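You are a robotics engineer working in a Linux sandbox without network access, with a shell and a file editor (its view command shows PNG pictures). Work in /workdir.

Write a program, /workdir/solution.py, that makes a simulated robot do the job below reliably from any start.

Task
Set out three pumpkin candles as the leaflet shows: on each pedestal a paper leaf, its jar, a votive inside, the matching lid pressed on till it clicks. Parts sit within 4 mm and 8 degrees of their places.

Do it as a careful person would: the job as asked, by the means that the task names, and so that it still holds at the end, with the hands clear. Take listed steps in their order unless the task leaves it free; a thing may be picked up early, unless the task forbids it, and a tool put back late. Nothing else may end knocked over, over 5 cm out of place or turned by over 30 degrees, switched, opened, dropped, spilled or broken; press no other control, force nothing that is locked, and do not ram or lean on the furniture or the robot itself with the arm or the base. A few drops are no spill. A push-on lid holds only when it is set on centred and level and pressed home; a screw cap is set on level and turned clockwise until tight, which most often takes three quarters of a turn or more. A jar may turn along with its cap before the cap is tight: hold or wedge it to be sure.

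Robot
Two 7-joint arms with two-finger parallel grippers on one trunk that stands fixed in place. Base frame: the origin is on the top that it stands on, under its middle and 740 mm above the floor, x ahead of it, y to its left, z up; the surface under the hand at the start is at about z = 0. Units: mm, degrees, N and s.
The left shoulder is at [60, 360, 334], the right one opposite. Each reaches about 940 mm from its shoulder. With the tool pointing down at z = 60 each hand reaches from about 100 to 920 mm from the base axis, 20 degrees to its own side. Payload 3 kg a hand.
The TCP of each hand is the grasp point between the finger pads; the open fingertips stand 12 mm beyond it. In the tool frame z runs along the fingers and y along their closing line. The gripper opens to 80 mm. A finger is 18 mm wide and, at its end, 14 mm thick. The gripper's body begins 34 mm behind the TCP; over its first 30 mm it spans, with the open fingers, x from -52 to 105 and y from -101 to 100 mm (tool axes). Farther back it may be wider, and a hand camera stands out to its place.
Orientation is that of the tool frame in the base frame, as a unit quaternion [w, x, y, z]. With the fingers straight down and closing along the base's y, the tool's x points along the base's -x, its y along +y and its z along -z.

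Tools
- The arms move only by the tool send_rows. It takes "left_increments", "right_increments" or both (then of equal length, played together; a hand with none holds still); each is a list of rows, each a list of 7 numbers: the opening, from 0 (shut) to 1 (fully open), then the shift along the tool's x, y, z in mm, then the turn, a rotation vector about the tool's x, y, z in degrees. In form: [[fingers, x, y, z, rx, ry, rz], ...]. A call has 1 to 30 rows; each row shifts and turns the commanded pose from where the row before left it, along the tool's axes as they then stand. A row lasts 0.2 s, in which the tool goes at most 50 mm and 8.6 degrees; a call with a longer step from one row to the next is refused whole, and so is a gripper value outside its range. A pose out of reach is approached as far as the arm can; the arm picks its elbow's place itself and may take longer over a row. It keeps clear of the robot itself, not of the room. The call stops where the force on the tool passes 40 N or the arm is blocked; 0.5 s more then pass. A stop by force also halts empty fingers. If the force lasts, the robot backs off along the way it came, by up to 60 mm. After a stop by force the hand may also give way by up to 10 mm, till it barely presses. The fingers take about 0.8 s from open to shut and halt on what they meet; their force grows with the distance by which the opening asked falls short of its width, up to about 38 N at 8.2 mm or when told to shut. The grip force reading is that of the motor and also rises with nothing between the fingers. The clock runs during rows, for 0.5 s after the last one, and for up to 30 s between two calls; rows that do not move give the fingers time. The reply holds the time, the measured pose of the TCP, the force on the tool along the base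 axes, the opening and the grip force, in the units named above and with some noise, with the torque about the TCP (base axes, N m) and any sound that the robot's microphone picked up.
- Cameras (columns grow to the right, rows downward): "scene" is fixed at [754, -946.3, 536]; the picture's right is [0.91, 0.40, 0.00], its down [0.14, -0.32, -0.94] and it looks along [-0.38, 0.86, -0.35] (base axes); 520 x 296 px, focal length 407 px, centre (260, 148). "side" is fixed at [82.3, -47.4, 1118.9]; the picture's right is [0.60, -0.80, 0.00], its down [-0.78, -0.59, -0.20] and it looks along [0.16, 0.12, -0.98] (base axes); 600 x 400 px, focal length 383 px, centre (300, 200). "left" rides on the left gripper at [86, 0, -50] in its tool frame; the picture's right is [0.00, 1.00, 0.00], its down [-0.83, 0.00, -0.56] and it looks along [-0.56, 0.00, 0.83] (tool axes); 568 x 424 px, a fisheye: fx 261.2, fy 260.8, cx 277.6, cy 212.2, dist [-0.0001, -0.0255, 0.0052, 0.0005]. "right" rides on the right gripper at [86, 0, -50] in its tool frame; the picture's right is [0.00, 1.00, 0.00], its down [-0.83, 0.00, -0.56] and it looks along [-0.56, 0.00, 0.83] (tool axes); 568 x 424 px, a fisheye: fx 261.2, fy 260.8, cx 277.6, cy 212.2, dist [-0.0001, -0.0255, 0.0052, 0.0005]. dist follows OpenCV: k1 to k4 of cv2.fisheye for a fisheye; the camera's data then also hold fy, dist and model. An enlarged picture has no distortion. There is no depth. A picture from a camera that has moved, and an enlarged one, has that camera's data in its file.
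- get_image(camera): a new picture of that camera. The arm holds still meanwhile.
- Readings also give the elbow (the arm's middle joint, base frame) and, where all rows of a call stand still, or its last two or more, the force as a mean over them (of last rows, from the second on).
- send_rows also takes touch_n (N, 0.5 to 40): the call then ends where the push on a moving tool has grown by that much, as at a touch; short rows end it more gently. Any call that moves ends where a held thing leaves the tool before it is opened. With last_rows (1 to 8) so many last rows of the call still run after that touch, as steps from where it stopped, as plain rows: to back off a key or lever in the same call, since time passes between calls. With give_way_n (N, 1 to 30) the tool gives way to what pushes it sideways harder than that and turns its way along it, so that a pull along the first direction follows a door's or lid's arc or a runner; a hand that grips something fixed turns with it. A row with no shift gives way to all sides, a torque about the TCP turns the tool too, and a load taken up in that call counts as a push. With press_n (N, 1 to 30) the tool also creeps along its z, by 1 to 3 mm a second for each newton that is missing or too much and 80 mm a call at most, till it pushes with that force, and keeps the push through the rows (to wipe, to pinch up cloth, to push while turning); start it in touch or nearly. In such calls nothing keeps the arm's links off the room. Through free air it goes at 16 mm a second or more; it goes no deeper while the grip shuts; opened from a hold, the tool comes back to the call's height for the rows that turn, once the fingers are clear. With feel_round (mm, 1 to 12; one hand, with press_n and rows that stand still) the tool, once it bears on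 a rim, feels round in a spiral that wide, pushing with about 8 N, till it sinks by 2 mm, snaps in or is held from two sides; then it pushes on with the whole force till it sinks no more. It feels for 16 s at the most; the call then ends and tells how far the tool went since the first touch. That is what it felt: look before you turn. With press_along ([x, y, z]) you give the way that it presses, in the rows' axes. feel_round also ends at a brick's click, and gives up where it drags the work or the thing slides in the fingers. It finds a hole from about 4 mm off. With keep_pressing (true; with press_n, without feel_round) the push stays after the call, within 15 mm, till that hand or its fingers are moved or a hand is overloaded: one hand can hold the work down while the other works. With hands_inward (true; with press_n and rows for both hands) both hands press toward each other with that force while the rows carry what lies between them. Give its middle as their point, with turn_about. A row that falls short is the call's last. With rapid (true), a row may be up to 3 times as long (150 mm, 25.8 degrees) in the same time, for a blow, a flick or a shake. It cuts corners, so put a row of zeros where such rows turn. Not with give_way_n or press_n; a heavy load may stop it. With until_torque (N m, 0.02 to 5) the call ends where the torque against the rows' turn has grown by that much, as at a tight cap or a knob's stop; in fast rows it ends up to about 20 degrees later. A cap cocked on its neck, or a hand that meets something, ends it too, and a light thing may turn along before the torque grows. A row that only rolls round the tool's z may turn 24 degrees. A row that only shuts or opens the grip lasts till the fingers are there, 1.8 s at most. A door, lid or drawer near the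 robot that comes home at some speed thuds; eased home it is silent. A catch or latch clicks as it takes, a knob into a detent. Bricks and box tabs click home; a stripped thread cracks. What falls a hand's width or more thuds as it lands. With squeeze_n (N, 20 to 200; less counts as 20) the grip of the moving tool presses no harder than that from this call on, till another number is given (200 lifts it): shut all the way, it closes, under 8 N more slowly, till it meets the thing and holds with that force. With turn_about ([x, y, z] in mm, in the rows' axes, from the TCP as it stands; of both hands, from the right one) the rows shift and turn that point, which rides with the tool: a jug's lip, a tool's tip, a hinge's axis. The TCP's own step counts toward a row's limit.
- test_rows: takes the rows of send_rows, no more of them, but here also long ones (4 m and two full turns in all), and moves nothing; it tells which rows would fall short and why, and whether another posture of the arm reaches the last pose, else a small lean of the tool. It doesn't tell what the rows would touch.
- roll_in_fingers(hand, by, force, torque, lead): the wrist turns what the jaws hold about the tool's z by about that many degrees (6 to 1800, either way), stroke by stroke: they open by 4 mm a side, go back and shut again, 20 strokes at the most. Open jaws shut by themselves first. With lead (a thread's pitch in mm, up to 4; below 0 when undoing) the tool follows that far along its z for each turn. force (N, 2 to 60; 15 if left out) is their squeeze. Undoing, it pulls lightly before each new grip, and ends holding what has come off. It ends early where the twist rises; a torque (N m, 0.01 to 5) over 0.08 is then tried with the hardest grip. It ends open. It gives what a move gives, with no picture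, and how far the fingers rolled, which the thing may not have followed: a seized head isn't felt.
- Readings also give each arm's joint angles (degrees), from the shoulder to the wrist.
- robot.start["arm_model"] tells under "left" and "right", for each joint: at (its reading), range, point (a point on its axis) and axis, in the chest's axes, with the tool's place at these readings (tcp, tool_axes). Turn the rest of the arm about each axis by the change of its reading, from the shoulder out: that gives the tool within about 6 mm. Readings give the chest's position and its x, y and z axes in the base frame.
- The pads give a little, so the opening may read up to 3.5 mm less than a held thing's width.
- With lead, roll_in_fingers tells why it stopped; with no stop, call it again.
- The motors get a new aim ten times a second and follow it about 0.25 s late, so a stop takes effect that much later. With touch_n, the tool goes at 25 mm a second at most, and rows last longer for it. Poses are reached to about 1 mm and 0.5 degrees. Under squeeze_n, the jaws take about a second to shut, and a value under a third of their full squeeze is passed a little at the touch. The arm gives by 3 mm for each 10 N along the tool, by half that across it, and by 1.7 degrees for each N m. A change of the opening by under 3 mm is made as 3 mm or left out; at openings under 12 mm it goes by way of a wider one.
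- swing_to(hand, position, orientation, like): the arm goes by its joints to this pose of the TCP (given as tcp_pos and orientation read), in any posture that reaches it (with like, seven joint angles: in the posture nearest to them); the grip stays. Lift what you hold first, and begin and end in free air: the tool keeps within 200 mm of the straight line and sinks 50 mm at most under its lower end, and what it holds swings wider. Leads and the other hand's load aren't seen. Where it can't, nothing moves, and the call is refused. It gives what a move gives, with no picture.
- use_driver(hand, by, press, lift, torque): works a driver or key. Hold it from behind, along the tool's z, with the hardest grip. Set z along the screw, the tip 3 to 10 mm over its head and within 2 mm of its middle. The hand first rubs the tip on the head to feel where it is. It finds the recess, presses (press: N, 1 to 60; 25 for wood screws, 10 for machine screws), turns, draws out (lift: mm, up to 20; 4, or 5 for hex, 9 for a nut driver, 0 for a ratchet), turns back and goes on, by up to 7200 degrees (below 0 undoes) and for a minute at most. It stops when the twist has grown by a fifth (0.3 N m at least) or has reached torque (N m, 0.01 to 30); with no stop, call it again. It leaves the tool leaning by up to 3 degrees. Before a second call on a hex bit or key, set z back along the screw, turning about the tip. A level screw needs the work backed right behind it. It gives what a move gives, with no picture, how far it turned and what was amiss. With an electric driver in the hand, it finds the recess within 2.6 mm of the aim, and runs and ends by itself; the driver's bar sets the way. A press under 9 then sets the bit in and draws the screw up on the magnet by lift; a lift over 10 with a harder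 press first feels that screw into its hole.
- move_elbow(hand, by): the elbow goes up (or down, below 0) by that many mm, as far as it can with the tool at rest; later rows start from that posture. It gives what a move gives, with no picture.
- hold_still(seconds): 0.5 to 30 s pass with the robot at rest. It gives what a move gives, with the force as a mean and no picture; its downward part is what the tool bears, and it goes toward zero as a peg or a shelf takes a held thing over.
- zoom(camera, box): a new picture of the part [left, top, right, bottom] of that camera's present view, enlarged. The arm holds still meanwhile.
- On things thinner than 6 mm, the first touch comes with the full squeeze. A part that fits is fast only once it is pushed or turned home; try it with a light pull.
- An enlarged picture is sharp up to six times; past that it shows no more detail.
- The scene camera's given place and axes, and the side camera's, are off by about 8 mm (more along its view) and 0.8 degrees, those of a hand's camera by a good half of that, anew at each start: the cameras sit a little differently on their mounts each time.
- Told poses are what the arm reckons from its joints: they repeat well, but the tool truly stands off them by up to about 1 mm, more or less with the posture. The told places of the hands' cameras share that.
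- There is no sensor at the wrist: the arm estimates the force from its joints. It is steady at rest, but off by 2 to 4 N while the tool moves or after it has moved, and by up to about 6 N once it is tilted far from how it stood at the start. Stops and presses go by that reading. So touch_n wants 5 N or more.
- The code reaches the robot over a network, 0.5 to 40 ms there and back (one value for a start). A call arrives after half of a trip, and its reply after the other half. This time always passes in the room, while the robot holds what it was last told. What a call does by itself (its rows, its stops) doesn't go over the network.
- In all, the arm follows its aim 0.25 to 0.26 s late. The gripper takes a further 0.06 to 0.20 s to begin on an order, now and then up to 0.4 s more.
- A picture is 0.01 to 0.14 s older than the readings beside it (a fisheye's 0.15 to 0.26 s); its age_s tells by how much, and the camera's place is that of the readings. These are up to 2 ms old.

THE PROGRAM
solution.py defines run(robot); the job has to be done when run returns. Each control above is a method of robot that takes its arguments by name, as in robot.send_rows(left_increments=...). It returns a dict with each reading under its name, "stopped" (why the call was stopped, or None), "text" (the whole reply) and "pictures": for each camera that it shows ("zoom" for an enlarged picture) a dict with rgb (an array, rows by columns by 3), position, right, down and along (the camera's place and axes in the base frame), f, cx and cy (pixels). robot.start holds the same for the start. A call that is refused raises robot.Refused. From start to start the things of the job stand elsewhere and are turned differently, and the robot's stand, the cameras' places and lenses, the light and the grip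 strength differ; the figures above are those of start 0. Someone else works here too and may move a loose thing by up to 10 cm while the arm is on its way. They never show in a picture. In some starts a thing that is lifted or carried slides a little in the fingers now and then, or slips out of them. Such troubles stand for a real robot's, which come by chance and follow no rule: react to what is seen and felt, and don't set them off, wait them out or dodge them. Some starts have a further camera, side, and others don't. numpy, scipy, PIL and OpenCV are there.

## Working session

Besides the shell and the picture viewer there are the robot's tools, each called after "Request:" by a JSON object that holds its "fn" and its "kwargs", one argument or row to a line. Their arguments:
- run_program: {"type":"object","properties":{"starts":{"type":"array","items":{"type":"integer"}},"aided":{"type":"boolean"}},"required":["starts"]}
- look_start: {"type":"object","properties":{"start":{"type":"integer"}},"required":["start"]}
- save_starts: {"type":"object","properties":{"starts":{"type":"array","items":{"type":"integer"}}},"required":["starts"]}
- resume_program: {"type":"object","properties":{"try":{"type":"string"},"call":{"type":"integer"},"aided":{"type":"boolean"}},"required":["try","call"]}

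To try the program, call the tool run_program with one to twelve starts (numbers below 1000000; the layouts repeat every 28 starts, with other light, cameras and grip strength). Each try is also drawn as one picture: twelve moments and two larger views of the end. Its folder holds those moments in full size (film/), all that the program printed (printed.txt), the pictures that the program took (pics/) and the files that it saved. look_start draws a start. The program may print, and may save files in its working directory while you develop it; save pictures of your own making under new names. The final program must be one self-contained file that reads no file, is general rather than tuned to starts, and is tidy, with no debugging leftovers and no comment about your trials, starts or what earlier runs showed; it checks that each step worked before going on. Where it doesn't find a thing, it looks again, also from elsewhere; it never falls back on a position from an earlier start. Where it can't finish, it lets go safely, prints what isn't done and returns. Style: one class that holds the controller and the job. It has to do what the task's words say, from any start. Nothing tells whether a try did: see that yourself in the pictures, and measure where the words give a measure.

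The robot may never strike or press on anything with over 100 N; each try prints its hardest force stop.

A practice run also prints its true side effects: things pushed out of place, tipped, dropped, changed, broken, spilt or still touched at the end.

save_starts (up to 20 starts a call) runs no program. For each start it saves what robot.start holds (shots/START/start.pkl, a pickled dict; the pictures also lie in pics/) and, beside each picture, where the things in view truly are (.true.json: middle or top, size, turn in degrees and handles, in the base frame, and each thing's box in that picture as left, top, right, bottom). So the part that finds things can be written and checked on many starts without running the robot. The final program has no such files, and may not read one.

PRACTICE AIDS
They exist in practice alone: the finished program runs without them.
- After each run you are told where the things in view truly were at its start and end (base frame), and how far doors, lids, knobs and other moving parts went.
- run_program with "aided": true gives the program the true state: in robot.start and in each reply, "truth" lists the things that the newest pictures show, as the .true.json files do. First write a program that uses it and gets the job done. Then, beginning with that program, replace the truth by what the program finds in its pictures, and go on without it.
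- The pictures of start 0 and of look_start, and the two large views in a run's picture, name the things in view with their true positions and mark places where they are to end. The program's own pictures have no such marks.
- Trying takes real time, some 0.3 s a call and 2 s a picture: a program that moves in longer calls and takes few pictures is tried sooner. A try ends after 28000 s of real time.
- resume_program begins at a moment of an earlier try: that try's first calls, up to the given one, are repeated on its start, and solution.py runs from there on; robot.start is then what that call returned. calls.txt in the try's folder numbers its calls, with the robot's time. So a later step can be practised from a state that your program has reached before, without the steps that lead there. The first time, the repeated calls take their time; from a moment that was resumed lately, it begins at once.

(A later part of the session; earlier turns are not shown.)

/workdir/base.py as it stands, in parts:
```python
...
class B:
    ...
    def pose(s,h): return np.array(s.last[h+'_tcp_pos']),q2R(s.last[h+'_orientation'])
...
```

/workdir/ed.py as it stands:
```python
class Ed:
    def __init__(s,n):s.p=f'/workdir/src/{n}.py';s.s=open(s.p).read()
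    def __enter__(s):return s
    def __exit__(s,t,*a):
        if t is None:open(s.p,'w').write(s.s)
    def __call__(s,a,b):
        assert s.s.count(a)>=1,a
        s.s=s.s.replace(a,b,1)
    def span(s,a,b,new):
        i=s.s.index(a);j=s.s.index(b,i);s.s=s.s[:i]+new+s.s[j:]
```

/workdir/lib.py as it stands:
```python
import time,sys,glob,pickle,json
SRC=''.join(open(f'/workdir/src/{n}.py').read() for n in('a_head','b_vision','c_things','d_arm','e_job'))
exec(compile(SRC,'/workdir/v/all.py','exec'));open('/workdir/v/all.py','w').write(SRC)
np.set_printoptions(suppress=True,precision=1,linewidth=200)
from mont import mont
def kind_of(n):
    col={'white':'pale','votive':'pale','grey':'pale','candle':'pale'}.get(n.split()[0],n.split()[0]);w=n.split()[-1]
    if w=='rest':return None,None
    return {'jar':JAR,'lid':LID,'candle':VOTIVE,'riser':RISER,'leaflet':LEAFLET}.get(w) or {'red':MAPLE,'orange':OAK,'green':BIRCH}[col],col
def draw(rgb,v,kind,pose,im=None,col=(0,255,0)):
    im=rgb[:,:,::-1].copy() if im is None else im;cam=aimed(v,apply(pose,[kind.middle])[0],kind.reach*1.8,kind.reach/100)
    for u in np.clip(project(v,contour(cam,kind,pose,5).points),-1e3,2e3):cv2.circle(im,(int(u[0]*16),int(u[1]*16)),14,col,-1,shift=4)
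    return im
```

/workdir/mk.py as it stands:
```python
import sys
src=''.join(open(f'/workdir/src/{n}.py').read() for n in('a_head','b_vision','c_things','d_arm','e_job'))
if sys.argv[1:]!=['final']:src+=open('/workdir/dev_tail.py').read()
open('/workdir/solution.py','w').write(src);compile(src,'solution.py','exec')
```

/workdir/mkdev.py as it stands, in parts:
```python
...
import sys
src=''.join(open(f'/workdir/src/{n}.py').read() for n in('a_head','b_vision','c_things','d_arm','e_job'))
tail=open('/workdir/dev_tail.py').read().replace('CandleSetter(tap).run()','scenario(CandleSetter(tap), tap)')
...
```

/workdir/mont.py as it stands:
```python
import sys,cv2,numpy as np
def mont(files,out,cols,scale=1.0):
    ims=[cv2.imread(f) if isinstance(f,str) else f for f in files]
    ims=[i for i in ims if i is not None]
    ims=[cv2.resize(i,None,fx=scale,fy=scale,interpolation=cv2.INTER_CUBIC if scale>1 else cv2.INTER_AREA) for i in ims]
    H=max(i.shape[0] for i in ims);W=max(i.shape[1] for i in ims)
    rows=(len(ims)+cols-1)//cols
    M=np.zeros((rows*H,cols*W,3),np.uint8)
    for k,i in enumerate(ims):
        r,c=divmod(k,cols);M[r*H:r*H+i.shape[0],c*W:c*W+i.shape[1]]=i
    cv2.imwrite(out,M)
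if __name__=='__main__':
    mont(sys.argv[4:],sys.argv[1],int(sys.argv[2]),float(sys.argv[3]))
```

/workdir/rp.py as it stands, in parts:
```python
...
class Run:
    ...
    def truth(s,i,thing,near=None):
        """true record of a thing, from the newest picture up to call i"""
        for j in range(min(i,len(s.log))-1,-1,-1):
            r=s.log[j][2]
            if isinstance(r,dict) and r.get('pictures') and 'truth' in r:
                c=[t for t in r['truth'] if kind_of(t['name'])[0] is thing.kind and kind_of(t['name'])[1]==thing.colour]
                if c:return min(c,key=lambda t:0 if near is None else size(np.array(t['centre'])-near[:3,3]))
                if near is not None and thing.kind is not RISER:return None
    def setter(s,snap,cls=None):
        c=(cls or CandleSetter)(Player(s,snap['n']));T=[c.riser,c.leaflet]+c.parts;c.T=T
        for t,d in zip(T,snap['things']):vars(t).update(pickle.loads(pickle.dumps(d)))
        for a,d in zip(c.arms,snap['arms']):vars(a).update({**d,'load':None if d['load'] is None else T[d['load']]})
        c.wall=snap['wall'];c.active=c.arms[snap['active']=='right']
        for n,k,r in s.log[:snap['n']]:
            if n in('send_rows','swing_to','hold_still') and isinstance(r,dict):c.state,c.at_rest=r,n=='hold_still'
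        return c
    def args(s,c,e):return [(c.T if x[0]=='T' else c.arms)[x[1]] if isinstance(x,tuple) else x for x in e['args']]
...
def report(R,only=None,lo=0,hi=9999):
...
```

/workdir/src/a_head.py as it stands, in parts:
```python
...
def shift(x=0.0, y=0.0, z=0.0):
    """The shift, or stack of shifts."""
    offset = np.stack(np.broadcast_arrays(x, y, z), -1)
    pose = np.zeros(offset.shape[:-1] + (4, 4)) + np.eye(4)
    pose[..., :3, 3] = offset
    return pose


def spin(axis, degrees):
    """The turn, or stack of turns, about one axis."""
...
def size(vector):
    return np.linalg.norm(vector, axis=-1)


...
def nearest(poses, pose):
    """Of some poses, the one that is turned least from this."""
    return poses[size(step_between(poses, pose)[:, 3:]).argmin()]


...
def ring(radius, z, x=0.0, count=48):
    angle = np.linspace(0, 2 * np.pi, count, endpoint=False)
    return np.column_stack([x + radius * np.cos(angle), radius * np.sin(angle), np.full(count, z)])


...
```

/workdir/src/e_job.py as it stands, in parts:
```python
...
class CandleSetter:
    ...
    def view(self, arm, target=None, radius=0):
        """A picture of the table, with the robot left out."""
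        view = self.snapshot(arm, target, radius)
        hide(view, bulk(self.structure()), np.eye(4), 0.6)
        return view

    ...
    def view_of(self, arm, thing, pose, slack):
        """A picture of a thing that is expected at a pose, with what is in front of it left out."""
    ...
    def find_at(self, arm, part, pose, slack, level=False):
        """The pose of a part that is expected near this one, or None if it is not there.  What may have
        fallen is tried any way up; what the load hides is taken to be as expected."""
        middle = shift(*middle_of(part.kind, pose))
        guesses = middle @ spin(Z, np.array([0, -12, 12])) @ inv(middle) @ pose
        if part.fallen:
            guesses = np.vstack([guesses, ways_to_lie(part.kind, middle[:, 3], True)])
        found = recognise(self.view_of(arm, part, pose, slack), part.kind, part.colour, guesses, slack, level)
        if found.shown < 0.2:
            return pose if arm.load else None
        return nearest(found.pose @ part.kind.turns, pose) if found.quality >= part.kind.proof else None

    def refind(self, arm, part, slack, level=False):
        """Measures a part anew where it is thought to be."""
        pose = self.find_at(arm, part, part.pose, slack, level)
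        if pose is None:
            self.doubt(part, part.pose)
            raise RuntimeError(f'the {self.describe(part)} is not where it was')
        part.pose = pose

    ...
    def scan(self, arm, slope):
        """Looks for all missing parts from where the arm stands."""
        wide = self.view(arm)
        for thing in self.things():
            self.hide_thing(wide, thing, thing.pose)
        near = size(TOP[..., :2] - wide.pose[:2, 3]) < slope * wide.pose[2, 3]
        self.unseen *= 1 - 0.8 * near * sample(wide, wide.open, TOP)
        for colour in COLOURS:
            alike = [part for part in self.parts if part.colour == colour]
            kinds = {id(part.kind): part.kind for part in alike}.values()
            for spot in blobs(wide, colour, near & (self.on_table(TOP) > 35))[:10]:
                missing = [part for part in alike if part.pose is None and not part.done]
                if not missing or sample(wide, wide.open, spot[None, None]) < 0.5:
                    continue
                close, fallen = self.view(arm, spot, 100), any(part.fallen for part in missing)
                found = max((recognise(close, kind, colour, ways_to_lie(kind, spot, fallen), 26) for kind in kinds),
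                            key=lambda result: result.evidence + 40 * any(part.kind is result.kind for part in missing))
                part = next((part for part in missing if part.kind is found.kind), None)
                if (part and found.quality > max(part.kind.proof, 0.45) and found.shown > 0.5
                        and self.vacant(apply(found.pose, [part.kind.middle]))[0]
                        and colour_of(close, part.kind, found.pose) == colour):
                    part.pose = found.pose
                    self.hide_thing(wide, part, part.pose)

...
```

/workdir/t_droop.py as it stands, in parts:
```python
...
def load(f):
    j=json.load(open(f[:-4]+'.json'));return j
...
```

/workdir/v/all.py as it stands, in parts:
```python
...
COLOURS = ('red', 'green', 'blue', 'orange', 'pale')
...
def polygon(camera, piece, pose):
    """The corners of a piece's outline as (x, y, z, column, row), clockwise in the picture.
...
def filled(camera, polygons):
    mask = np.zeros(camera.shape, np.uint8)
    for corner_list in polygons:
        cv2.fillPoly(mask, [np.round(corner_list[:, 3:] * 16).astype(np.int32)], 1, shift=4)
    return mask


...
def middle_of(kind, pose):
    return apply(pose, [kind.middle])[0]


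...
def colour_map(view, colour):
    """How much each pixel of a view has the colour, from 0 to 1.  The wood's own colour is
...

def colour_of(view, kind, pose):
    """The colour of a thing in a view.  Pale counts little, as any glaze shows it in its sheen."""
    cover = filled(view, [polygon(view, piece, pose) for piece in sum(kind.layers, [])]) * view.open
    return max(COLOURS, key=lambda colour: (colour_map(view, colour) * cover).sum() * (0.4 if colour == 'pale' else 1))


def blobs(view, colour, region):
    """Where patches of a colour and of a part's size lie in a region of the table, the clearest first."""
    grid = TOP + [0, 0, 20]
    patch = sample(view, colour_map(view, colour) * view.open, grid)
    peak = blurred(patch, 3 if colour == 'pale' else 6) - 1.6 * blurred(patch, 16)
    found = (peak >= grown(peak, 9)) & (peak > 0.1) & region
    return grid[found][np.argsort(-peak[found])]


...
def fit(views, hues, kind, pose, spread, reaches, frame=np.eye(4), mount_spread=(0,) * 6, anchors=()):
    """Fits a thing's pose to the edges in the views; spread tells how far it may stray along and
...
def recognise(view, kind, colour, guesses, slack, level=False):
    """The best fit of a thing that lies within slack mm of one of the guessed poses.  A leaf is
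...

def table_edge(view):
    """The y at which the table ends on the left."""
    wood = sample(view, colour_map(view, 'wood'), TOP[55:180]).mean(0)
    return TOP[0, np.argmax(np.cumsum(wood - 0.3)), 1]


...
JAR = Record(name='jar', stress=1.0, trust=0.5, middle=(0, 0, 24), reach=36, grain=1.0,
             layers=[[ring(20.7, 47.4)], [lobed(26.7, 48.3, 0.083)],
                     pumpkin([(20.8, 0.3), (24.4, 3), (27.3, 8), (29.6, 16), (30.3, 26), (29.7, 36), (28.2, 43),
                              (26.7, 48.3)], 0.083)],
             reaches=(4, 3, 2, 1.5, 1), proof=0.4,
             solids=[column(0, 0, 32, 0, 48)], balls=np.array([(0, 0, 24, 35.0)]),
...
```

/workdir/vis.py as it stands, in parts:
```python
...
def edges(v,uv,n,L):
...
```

Request:
{"fn": "run_program", "kwargs": {
  "starts": [2028,2031],
  "aided": true
}}

```text
start 2028: the program ran to its end; ended at 701 s after 554 calls; force stops 0; side effects: none; picture: runs/048_start2028/film.png
truly, at the start (base frame, mm): grey candle riser middle [366.0, 189.0, 38.0], turned -91.0 degrees; red maple paper leaf middle [575.0, 451.0, 32.0], turned 79.0 degrees; white pumpkin jar middle [158.0, 268.0, 24.0], turned 113.0 degrees; votive candle middle [223.0, -278.0, 19.0], turned -153.0 degrees; orange oak paper leaf middle [238.0, 585.0, 23.0], turned -88.0 degrees; blue pumpkin jar middle [193.0, 437.0, 24.0], turned -27.0 degrees; votive candle middle [192.0, 16.0, 19.0], turned -92.0 degrees; green birch paper leaf middle [418.0, 501.0, 30.0], turned -100.0 degrees; orange pumpkin jar middle [485.0, 194.0, 24.0], turned 41.0 degrees; votive candle middle [485.0, 59.0, 19.0], turned 51.0 degrees; white jar lid middle [302.0, -127.0, 25.0], turned 116.0 degrees; blue jar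 lid middle [448.0, -222.0, 25.0], turned 17.0 degrees; orange jar lid middle [469.0, -60.0, 25.0], turned -44.0 degrees; candle leaflet middle [649.0, 108.0, 133.0], turned -88.0 degrees; leaf rest middle [423.0, 505.0, 8.0], turned -102.0 degrees
truly, at the end (base frame, mm): grey candle riser middle [366.0, 189.0, 38.0], turned -91.0 degrees; red maple paper leaf middle [366.0, 325.0, 54.0], turned 163.0 degrees; white pumpkin jar middle [369.0, 323.0, 65.0], turned 88.0 degrees; votive candle middle [362.0, 55.0, 82.0], turned -46.0 degrees; orange oak paper leaf middle [366.0, 190.0, 89.0], turned -172.0 degrees; blue pumpkin jar middle [367.0, 189.0, 100.0], turned -90.0 degrees; votive candle middle [366.0, 189.0, 101.0], turned -25.0 degrees; green birch paper leaf middle [358.0, 53.0, 70.0], turned -161.0 degrees; orange pumpkin jar middle [363.0, 55.0, 81.0], turned 89.0 degrees; votive candle middle [369.0, 325.0, 66.0], turned -31.0 degrees; white jar lid middle [369.0, 323.0, 107.0], turned -93.0 degrees; blue jar lid middle [367.0, 189.0, 142.0], turned -91.0 degrees; orange jar lid middle [363.0, 55.0, 123.0], turned -92.0 degrees
orange jar: it lies otherwise than it seemed
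orange jar: the orange jar is not where it was
green leaf: DROPPED from 23
white jar: DROPPED from 23
votive for the white jar: DROPPED from 24
votive for the blue jar: the blue jar is not where it was
white jar: it sits 3.1 mm and 38 degrees off
orange lid: DROPPED from 14
orange lid: it did not click
orange jar: it sits 0.3 mm and 72 degrees off
orange jar: it sits 0.4 mm and 32 degrees off
blue lid: the blue jar is not where it was
blue lid: the blue jar is not where it was
blue lid: the blue jar is not where it was
All three candles are set out.

start 2031: the program ran to its end; ended at 775 s after 595 calls; force stops 0; side effects: none; picture: runs/048_start2031/film.png
truly, at the start (base frame, mm): grey candle riser middle [241.0, 177.0, 38.0], turned 85.0 degrees; red maple paper leaf middle [383.0, 609.0, 30.0], turned -168.0 degrees; white pumpkin jar middle [48.0, 206.0, 24.0], turned -96.0 degrees; votive candle middle [63.0, 82.0, 19.0], turned -162.0 degrees; orange oak paper leaf middle [70.0, 526.0, 26.0], turned 148.0 degrees; blue pumpkin jar middle [160.0, -185.0, 24.0], turned -102.0 degrees; votive candle middle [397.0, 288.0, 19.0], turned 93.0 degrees; green birch paper leaf middle [233.0, 595.0, 30.0], turned 106.0 degrees; orange pumpkin jar middle [412.0, 404.0, 24.0], turned 116.0 degrees; votive candle middle [378.0, -217.0, 19.0], turned 158.0 degrees; white jar lid middle [445.0, 158.0, 25.0], turned -7.0 degrees; blue jar lid middle [442.0, -81.0, 25.0], turned -76.0 degrees; orange jar lid middle [369.0, 16.0, 25.0], turned 167.0 degrees; candle leaflet middle [617.0, 234.0, 133.0], turned -85.0 degrees; leaf rest middle [235.0, 579.0, 8.0], turned -86.0 degrees
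truly, at the end (base frame, mm): grey candle riser middle [241.0, 177.0, 38.0], turned 85.0 degrees; red maple paper leaf middle [233.0, 42.0, 54.0], turned -20.0 degrees; white pumpkin jar middle [231.0, 43.0, 65.0], turned -95.0 degrees; votive candle middle [251.0, 310.0, 82.0], turned 167.0 degrees; orange oak paper leaf middle [242.0, 177.0, 89.0], turned 5.0 degrees; blue pumpkin jar middle [240.0, 178.0, 100.0], turned -129.0 degrees; votive candle middle [239.0, 176.0, 101.0], turned 132.0 degrees; green birch paper leaf middle [257.0, 313.0, 70.0], turned 15.0 degrees; orange pumpkin jar middle [253.0, 311.0, 81.0], turned -22.0 degrees; votive candle middle [230.0, 42.0, 66.0], turned -163.0 degrees; white jar lid middle [231.0, 43.0, 107.0], turned 84.0 degrees; blue jar lid middle [240.0, 178.0, 142.0], turned 86.0 degrees; orange jar lid middle [253.0, 311.0, 123.0], turned 86.0 degrees
orange leaf: no grip reaches it
orange leaf: DROPPED from 10
orange leaf: it sits 4.9 mm and 0 degrees off
orange jar: DROPPED from 24
orange jar: it sits 2.3 mm and 1 degrees off
votive for the orange jar: DROPPED from 26
votive for the blue jar: the blue jar is not where it was
white jar: it sits 1.3 mm and 37 degrees off
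orange lid: DROPPED from 27
orange lid: it did not click
orange jar: it sits 2.0 mm and 72 degrees off
orange jar: it sits 1.5 mm and 32 degrees off
blue lid: the blue jar is not where it was
blue lid: the blue jar is not where it was
blue lid: the blue jar is not where it was
All three candles are set out.
```

```bash
cd /workdir; python - <<'E'
from rp import *
R=Run('runs/048_start2028');report(R,hi=100)
E
```

```text
  11 find_fixt   riser   -2.5  1.4 -0.5 y -1.6 t  0/0  
  22 calibrate r riser    0.1 -0.4 -0.7 y -0.4 t  0/0 [-1.7  1.6  0.5 -0.3 -0.   0.3] 
  33 scan      r orajar   0.9  0.4 -0.0 y -1.5 t  0/0
  33 scan      r palvot [486.2  59.5  -0. ]
  33 scan      r palvot [ 222.8 -278.    -0. ]
  33 scan      r palvot [192.8  16.4  -0. ]
  33 scan      r pallid   0.6 -0.2 -0.0 y -0.5 t  0/0
  33 scan      r oralid   0.6  0.6 -0.0 y  1.6 t  0/0
  33 scan      r blulid   0.3  0.4 -0.0 y  1.5 t  0/0
  43 calibrate l riser    0.0 -0.2 -0.7 y -0.4 t  0/0 [ 1.2  1.1  3.1  0.2 -0.2 -0.1] 
--
  52 scan      l redlea   1.1  2.9 -4.5 y  0.4 t 18/18
  52 scan      l grelea   0.3  4.5 -6.3 y  0.6 t  1/0
  52 scan      l oralea  -1.6  2.9 -1.3 y  0.2 t 13/13
  52 scan      l paljar  -1.0  1.0  0.0 y -0.6 t  0/0
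  52 scan      l blujar  -1.3  1.5 -0.0 y -0.4 t  0/0
--
  58 find_at   r orajar   0.6 38.4 -0.0 y -5.1 t  0/0
     !! it lies otherwise than it seemed
  65 find_at   l orajar None
     !! the orange jar is not where it was
--
  69 scan      l orajar   0.2 -0.1 -0.1 y -1.5 t  0/0
  73 find_at   l orajar   0.3  0.3  0.0 y -1.0 t  0/0
  83 measure_g l orajar   0.2 -0.2  0.3 y -1.0 t  0/0 | blind  -0.1 -0.3  0.0 y -1.0 t  0/0 
--
  91 find_at   l orajar  -0.2  0.0 -0.0 y -1.1 t  0/0
  97 find_at   l redlea   0.4  0.2 -0.7 y  0.4 t 19/18
```

```bash
cd /workdir; python - <<'E'
from rp import *
import lib
R=Run('runs/048_start2028');ims=[]
for e in R.events:
    if e['name']=='find_at' and e['after']['n'] in(58,65):
        c=R.setter(e['before']);a=R.args(c,e);arm,part,pose,slack=a[:4]
        v=c.view_of(arm,part,pose,slack);rgb=c.robot.last['rgb'];m=shift(*middle_of(JAR,pose))
        r=recognise(v,JAR,part.colour,m@spin(Z,np.array([0,-12,12]))@inv(m)@pose,slack);print(r.quality,r.shown,r.evidence,r.balance,r.pose[:3,3],pose[:3,3],R.truth(e['after']['n'],part,pose))
        im=draw(rgb,v,JAR,r.pose);im[v.open==0]//=2;ims.append(im)
mont(ims,'v/m1.png',2,0.8)
E
python - <<'E'
import glob,json,cv2,os,sys
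sys.path.insert(0,'/workdir');os.chdir('/workdir')
L=open('runs/045_start2024/calls.txt').read().split('\n');print(' '.join(l.split()[0]+':'+l.split()[-1][:6] for l in L[140:200]))
print(sorted(os.path.basename(f)[:-4] for f in glob.glob('runs/045_start2024/pics/1[4-9]*.png')+glob.glob('runs/045_start2024/pics/2[0-2]*.png')))
E
```

```text
0.5818829320494703 0.9999999999999999 105.44604007561736 74.8120801512347 [465.6 190.4  -0. ] [485.9 194.4  -0. ] {'name': 'orange pumpkin jar', 'centre': [465.0, 152.0, 24.0], 'size': [59.0, 59.0, 48.0], 'yaw': 43.0, 'tilt': 0, 'foot_top_z': [0.0, 48.0]}
0.3092342756410695 1.0 -18.52583593893997 -174.42767187788002 [468.9 174.5  -0. ] [465.6 190.4  -0. ] {'name': 'orange pumpkin jar', 'centre': [465.0, 152.0, 24.0], 'size': [59.0, 59.0, 48.0], 'yaw': 43.0, 'tilt': 0, 'foot_top_z': [0.0, 48.0]}
141:send_r 142:swing_ 143:hold_s 144:zoom 145:swing_ 146:hold_s 147:get_im 148:zoom 149:send_r 150:swing_ 151:hold_s 152:zoom 153:test_r 154:send_r 155:send_r 156:send_r 157:send_r 158:send_r 159:swing_ 160:hold_s 161:zoom 162:get_im 163:test_r 164:send_r 165:send_r 166:send_r 167:send_r 168:send_r 169:swing_ 170:hold_s 171:get_im 172:zoom 173:zoom 174:send_r 175:swing_ 176:swing_ 177:hold_s 178:zoom 179:test_r 180:send_r 181:send_r 182:send_r 183:send_r 184:send_r 185:swing_ 186:hold_s 187:zoom 188:get_im 189:test_r 190:send_r 191:send_r 192:send_r 193:send_r 194:send_r 195:swing_ 196:hold_s 197:get_im 198:zoom 199:zoom 200:send_r
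['142_left', '143_left', '153_left', '154_zoom', '161_zoom', '170_zoom', '174_right', '175_zoom', '179_zoom', '189_zoom', '190_right', '200_right', '201_zoom', '202_zoom', '208_zoom', '218_zoom', '219_right', '229_right']
```

View /workdir/v/m1.png

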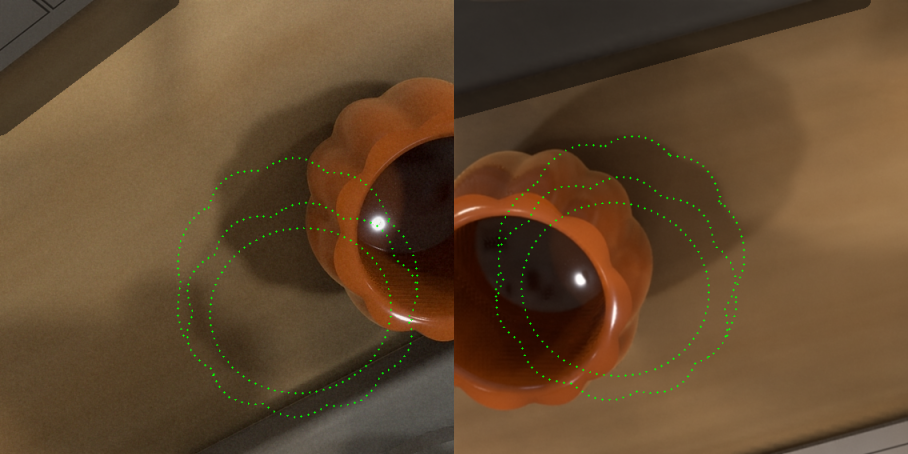

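```bash
cd /workdir; cat > t_share.py <<'E'
from rp import *
from multiprocessing import Pool
def share(v,kind,colour,pose):
    cover=filled(v,[polygon(v,p,pose) for p in sum(kind.layers,[])])*v.open
    return [(colour_map(v,c)*cover).sum()/(cover.sum()+1) for c in (colour,'wood')]
def one(d):
    R=Run(d);out=[];rng=np.random.default_rng(0)
    for e in R.events:
        if e['name']!='find_at' or e.get('result') is None:continue
        c=R.setter(e['before']);a=R.args(c,e);arm,part,pose,slack=a[:4];level=e['kw'].get('level',a[4] if len(a)>4 else False)
        v=c.view_of(arm,part,pose,slack);P=e['result'];k=part.kind
        tag=(part.colour[:3]+k.name[:3], 'load' if arm.load else 'top' if P[2,3]>30 else 'table')
        q=fit([v],[colour_map(v,part.colour)],k,P,(.01,)*6,(1,)).quality
        out.append((tag,1,q,*share(v,k,part.colour,P),d[5:],e['after']['n']))
        if P[2,3]<30 and rng.uniform()<0.5 and k.name!='leaf':
            G=shift(*ring(k.reach*1.15,0)[rng.integers(48)])@P
            r=recognise(v,k,part.colour,G[None],5,level)
            if r.shown>0.2 and size(r.pose[:3,3]-P[:3,3])>10:out.append((tag,0,r.quality,*share(v,k,part.colour,r.pose),d[5:],e['after']['n']))
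    return out
if __name__=='__main__':
    D=sorted(sum((glob.glob(f'runs/{a}*') for a in sys.argv[1:]),[]))
    pickle.dump(sum(Pool(2).map(one,D,1),[]),open('v/share.pkl','wb'))
E
export OMP_NUM_THREADS=1; time timeout 570 python t_share.py 040 044 046 043; cat > /tmp/s.py <<'E'
import pickle,numpy as np
O=pickle.load(open('/workdir/v/share.pkl','rb'))
for tag in sorted({o[0] for o in O}):
  for t in (1,0):
    A=[o for o in O if o[0]==tag and o[1]==t]
    if not A:continue
    X=np.array([o[2:5] for o in A]);f=lambda x:' '.join('%.2f'%y for y in np.percentile(x,(0,5,50,95,100)))
    print(*tag,'true ' if t else 'FALSE',len(A),'q',f(X[:,0]),'| col',f(X[:,1]),'| wood',f(X[:,2]))
E
python /tmp/s.py
```

```text
blujar load true  46 q 0.66 0.69 0.74 0.77 0.82 | col 0.37 0.38 0.57 0.83 0.97 | wood 0.01 0.01 0.02 0.04 0.05
blujar table true  32 q 0.52 0.67 0.78 0.82 0.87 | col 0.58 0.61 0.75 0.87 0.91 | wood 0.00 0.00 0.02 0.03 0.10
blujar table FALSE 7 q 0.16 0.18 0.30 0.39 0.40 | col 0.07 0.08 0.37 0.76 0.87 | wood 0.05 0.15 0.59 0.86 0.89
blujar top true  29 q 0.59 0.60 0.67 0.74 0.79 | col 0.67 0.69 0.83 0.87 0.89 | wood 0.01 0.01 0.02 0.03 0.03
blulid table true  29 q 0.62 0.62 0.68 0.73 0.74 | col 0.58 0.66 0.81 0.86 0.86 | wood 0.01 0.01 0.02 0.03 0.03
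blulid table FALSE 14 q 0.08 0.09 0.16 0.31 0.40 | col 0.07 0.11 0.23 0.29 0.29 | wood 0.61 0.62 0.73 0.85 0.86
blulid top true  41 q 0.58 0.59 0.68 0.72 0.75 | col 0.82 0.84 0.86 0.88 0.88 | wood 0.01 0.01 0.02 0.02 0.02
grelea table true  27 q 0.69 0.70 0.76 0.83 0.86 | col 0.84 0.86 0.88 0.92 0.93 | wood 0.07 0.08 0.11 0.13 0.15
grelea top true  93 q 0.65 0.68 0.74 0.79 0.80 | col 0.66 0.69 0.72 0.89 0.89 | wood 0.10 0.11 0.23 0.27 0.28
orajar load true  104 q 0.42 0.44 0.54 0.76 0.78 | col 0.56 0.60 0.89 0.94 0.98 | wood 0.01 0.02 0.05 0.22 0.34
orajar table true  41 q 0.46 0.51 0.72 0.79 0.80 | col 0.76 0.83 0.92 0.96 0.97 | wood 0.02 0.03 0.05 0.12 0.17
orajar table FALSE 9 q 0.20 0.21 0.29 0.38 0.38 | col 0.11 0.14 0.31 0.57 0.71 | wood 0.28 0.40 0.68 0.86 0.88
orajar top true  35 q 0.46 0.47 0.67 0.73 0.74 | col 0.64 0.84 0.89 0.94 0.96 | wood 0.02 0.02 0.04 0.09 0.24
oralea table true  55 q 0.82 0.85 0.91 0.95 0.95 | col 0.81 0.83 0.92 0.95 0.96 | wood 0.03 0.05 0.08 0.17 0.19
oralea top true  94 q 0.85 0.87 0.90 0.91 0.92 | col 0.63 0.71 0.82 0.93 0.94 | wood 0.05 0.06 0.16 0.27 0.35
oralid table true  23 q 0.62 0.63 0.71 0.75 0.77 | col 0.94 0.95 0.96 0.97 0.98 | wood 0.02 0.02 0.03 0.04 0.04
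oralid table FALSE 15 q 0.11 0.11 0.24 0.32 0.36 | col 0.19 0.20 0.28 0.37 0.39 | wood 0.61 0.62 0.71 0.80 0.80
oralid top true  41 q 0.61 0.62 0.67 0.71 0.72 | col 0.90 0.90 0.94 0.97 0.97 | wood 0.02 0.02 0.03 0.05 0.06
paljar load true  47 q 0.62 0.64 0.69 0.80 0.85 | col 0.79 0.87 0.98 0.99 1.00 | wood 0.00 0.00 0.01 0.10 0.21
paljar table true  58 q 0.62 0.64 0.78 0.84 0.89 | col 0.67 0.85 0.97 0.99 0.99 | wood 0.01 0.01 0.03 0.15 0.33
paljar table FALSE 26 q 0.09 0.12 0.22 0.36 0.39 | col 0.07 0.20 0.36 0.62 0.71 | wood 0.29 0.38 0.64 0.80 0.93
paljar top true  32 q 0.55 0.57 0.66 0.75 0.81 | col 0.92 0.96 0.97 0.98 0.98 | wood 0.01 0.01 0.02 0.03 0.08
pallid table true  30 q 0.61 0.64 0.71 0.75 0.77 | col 0.81 0.82 0.87 0.92 0.92 | wood 0.03 0.03 0.05 0.10 0.12
pallid table FALSE 16 q 0.07 0.10 0.15 0.33 0.34 | col 0.16 0.17 0.29 0.33 0.34 | wood 0.59 0.62 0.70 0.83 0.83
pallid top true  43 q 0.50 0.51 0.61 0.67 0.69 | col 0.89 0.90 0.91 0.93 0.94 | wood 0.02 0.03 0.04 0.05 0.06
palvot table true  166 q 0.64 0.71 0.90 0.95 0.98 | col 0.28 0.48 0.86 0.98 0.99 | wood 0.01 0.02 0.14 0.52 0.72
palvot table FALSE 66 q 0.05 0.07 0.18 0.35 0.40 | col 0.00 0.18 0.35 0.59 1.00 | wood 0.00 0.41 0.64 0.82 1.00
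palvot top true  73 q 0.42 0.53 0.89 0.96 0.97 | col 0.28 0.73 0.98 1.00 1.00 | wood 0.00 0.00 0.02 0.26 0.64
redlea table true  29 q 0.78 0.85 0.91 0.95 0.96 | col 0.86 0.87 0.87 0.89 0.89 | wood 0.02 0.02 0.03 0.06 0.06
redlea top true  101 q 0.86 0.90 0.93 0.95 0.96 | col 0.73 0.74 0.78 0.89 0.90 | wood 0.02 0.02 0.06 0.10 0.13
real	2m0.026s
user	3m38.281s
sys	0m8.611s
```

```bash
cd /workdir; cp v/share.pkl v/share1.pkl; export OMP_NUM_THREADS=1; timeout 570 python t_share.py 029 030 032 034 047 048; cat > /tmp/s.py <<'E'
import pickle,numpy as np
O=pickle.load(open('/workdir/v/share.pkl','rb'))+pickle.load(open('/workdir/v/share1.pkl','rb'))
m=lambda o:o[2]-0.5*o[4]-(0.17 if 'lea' in o[0][0] else 0)
print(len(O))
for o in sorted((o for o in O if o[1]),key=m)[:14]:print('T',*o[0],'q %.2f col %.2f wood %.2f'%o[2:5],*o[5:],'m %.2f'%m(o))
for o in sorted((o for o in O if not o[1]),key=m)[::-1][:10]:print('F',*o[0],'q %.2f col %.2f wood %.2f'%o[2:5],*o[5:],'m %.2f'%m(o))
print([(o[0][0],round(o[2],2),round(float(o[4]),2),o[5]) for o in O if not o[1] and o[2]>0.4])
E
python /tmp/s.py | sed 's/np.float64//g'
```

```text
2910
T orajar table q 0.58 col 0.21 wood 0.71 048_start2028 58 m 0.23
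T palvot top q 0.40 col 0.88 wood 0.12 029_start205 270 m 0.34
T grelea top q 0.65 col 0.71 wood 0.27 040_start1411 209 m 0.35
T palvot top q 0.50 col 0.71 wood 0.29 034_start1240 240 m 0.36
T grelea top q 0.66 col 0.71 wood 0.27 044_start1424 412 m 0.36
T grelea top q 0.67 col 0.72 wood 0.26 040_start1418 411 m 0.37
T grelea top q 0.67 col 0.74 wood 0.24 044_start1425 417 m 0.38
T grelea top q 0.68 col 0.72 wood 0.26 040_start1411 404 m 0.38
T palvot top q 0.42 col 0.86 wood 0.08 044_start1420 317 m 0.38
T grelea top q 0.69 col 0.71 wood 0.28 040_start1411 367 m 0.38
T grelea top q 0.69 col 0.72 wood 0.26 032_start274 265 m 0.39
T orajar load q 0.42 col 0.91 wood 0.05 040_start1417 1423 m 0.39
T orajar load q 0.43 col 0.89 wood 0.07 040_start1417 934 m 0.39
T orajar table q 0.46 col 0.87 wood 0.12 040_start1417 269 m 0.40
F blujar table q 0.40 col 0.87 wood 0.05 043_start1320 93 m 0.37
F palvot table q 0.35 col 1.00 wood 0.00 046_start2027 107 m 0.35
F orajar table q 0.45 col 0.54 wood 0.43 029_start216 68 m 0.23
F palvot table q 0.37 col 0.72 wood 0.28 046_start2024 475 m 0.23
F orajar table q 0.29 col 0.76 wood 0.24 030_start244 79 m 0.17
F palvot table q 0.39 col 0.55 wood 0.45 046_start2027 593 m 0.16
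F orajar table q 0.50 col 0.31 wood 0.69 032_start262 230 m 0.15
F blujar table q 0.47 col 0.24 wood 0.64 029_start215 329 m 0.15
F blulid table q 0.50 col 0.22 wood 0.76 048_start2028 498 m 0.12
F palvot table q 0.25 col 0.72 wood 0.28 043_start1320 868 m 0.11
[('blujar', (0.47), 0.64, '029_start215'), ('orajar', (0.45), 0.43, '029_start216'), ('orajar', (0.43), 0.64, '030_start234'), ('palvot', (0.4), 0.7, '030_start246'), ('paljar', (0.41), 0.82, '032_start262'), ('orajar', (0.5), 0.69, '032_start262'), ('blulid', (0.5), 0.76, '048_start2028'), ('blulid', (0.4), 0.74, '043_start1320'), ('palvot', (0.4), 0.98, '046_start2027')]
```

```bash
cd /workdir; cat > /tmp/e6.py <<'E'
from ed import Ed
with Ed('b_vision') as r:
    r.span('def colour_of(','def blobs(','''def share_of(view, kind, pose, colour):
    """Which share of a thing has a colour in a view."""
    cover = filled(view, [polygon(view, piece, pose) for piece in sum(kind.layers, [])]) * view.open
    return (colour_map(view, colour) * cover).sum() / (cover.sum() + 1)


def colour_of(view, kind, pose):
    """The colour of a thing in a view.  Pale counts little, as any glaze shows it in its sheen."""
    return max(COLOURS, key=lambda colour: share_of(view, kind, pose, colour) * (0.4 if colour == 'pale' else 1))


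''')
    r('''def table_edge(''','''def proven(view, found):
    """Whether a fit shows a thing to be there.  On bare wood, a picture's grain can pass for its edges."""
    return found.quality - max(share_of(view, found.kind, found.pose, 'wood') - 0.2, 0) / 2 >= found.kind.proof


def table_edge(''')
with Ed('e_job') as r:
    r.span('''        found = recognise(self.view_of(''','''    def refind(''','''        view = self.view_of(arm, part, pose, slack)
        found = recognise(view, part.kind, part.colour, guesses, slack, level)
        if found.shown < 0.2:
            return pose if arm.load else None
        return nearest(found.pose @ part.kind.turns, pose) if proven(view, found) else None

''')
    r('''found.quality > max(part.kind.proof, 0.45) and found.shown > 0.5
''','''found.quality > 0.45 and found.shown > 0.5 and proven(close, found)
''')
E
PYTHONPATH=. python /tmp/e6.py; export OMP_NUM_THREADS=1; time timeout 575 python t_regr.py scan,find_at 040 044 043 | grep -v '^start[0-9]* [0-9]*$' | cut -c1-190
```

```text
040_start1410 57
040_start1411 51
040_start1412 49
040_start1413 48
040_start1414 49
040_start1415 46
040_start1416 44
scan 040_start1417 178 orajar new (array([253., 363.,  27.]), 87) old (array([262., 361.,  20.]), 91) true None
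scan 040_start1417 182 orajar new (array([257., 363.,  24.]), 0) old (array([257., 363.,  24.]), 0) true None
scan 040_start1417 228 orajar new (array([256., 357.,  25.]), 84) old (array([261., 364.,  25.]), 90) true None
scan 040_start1417 233 orajar new (array([258., 359.,  29.]), 86) old None true None
scan 040_start1417 278 orajar new (array([258., 359.,  29.]), 88) old (array([258., 363.,  23.]), 87) true None
scan 040_start1417 319 orajar new (array([254., 367.,  29.]), 88) old (array([257., 364.,  24.]), 0) true None
find 040_start1417 1302 orajar new (array([352., 141.,  80.]), 0) old (array([352., 141.,  80.]), 0) true None
040_start1417 169
040_start1418 47
043_start1307 82
043_start1316 67
043_start1320 92
044_start1419 62
044_start1420 51
044_start1421 50
044_start1422 53
044_start1423 51
044_start1424 46
044_start1425 53
044_start1426 44
044_start1427 51
real	6m10.308s
user	11m43.078s
sys	0m12.466s
```

```bash
cd /workdir; cp -r src src_049; python mk.py
```

```text
(no output)
```

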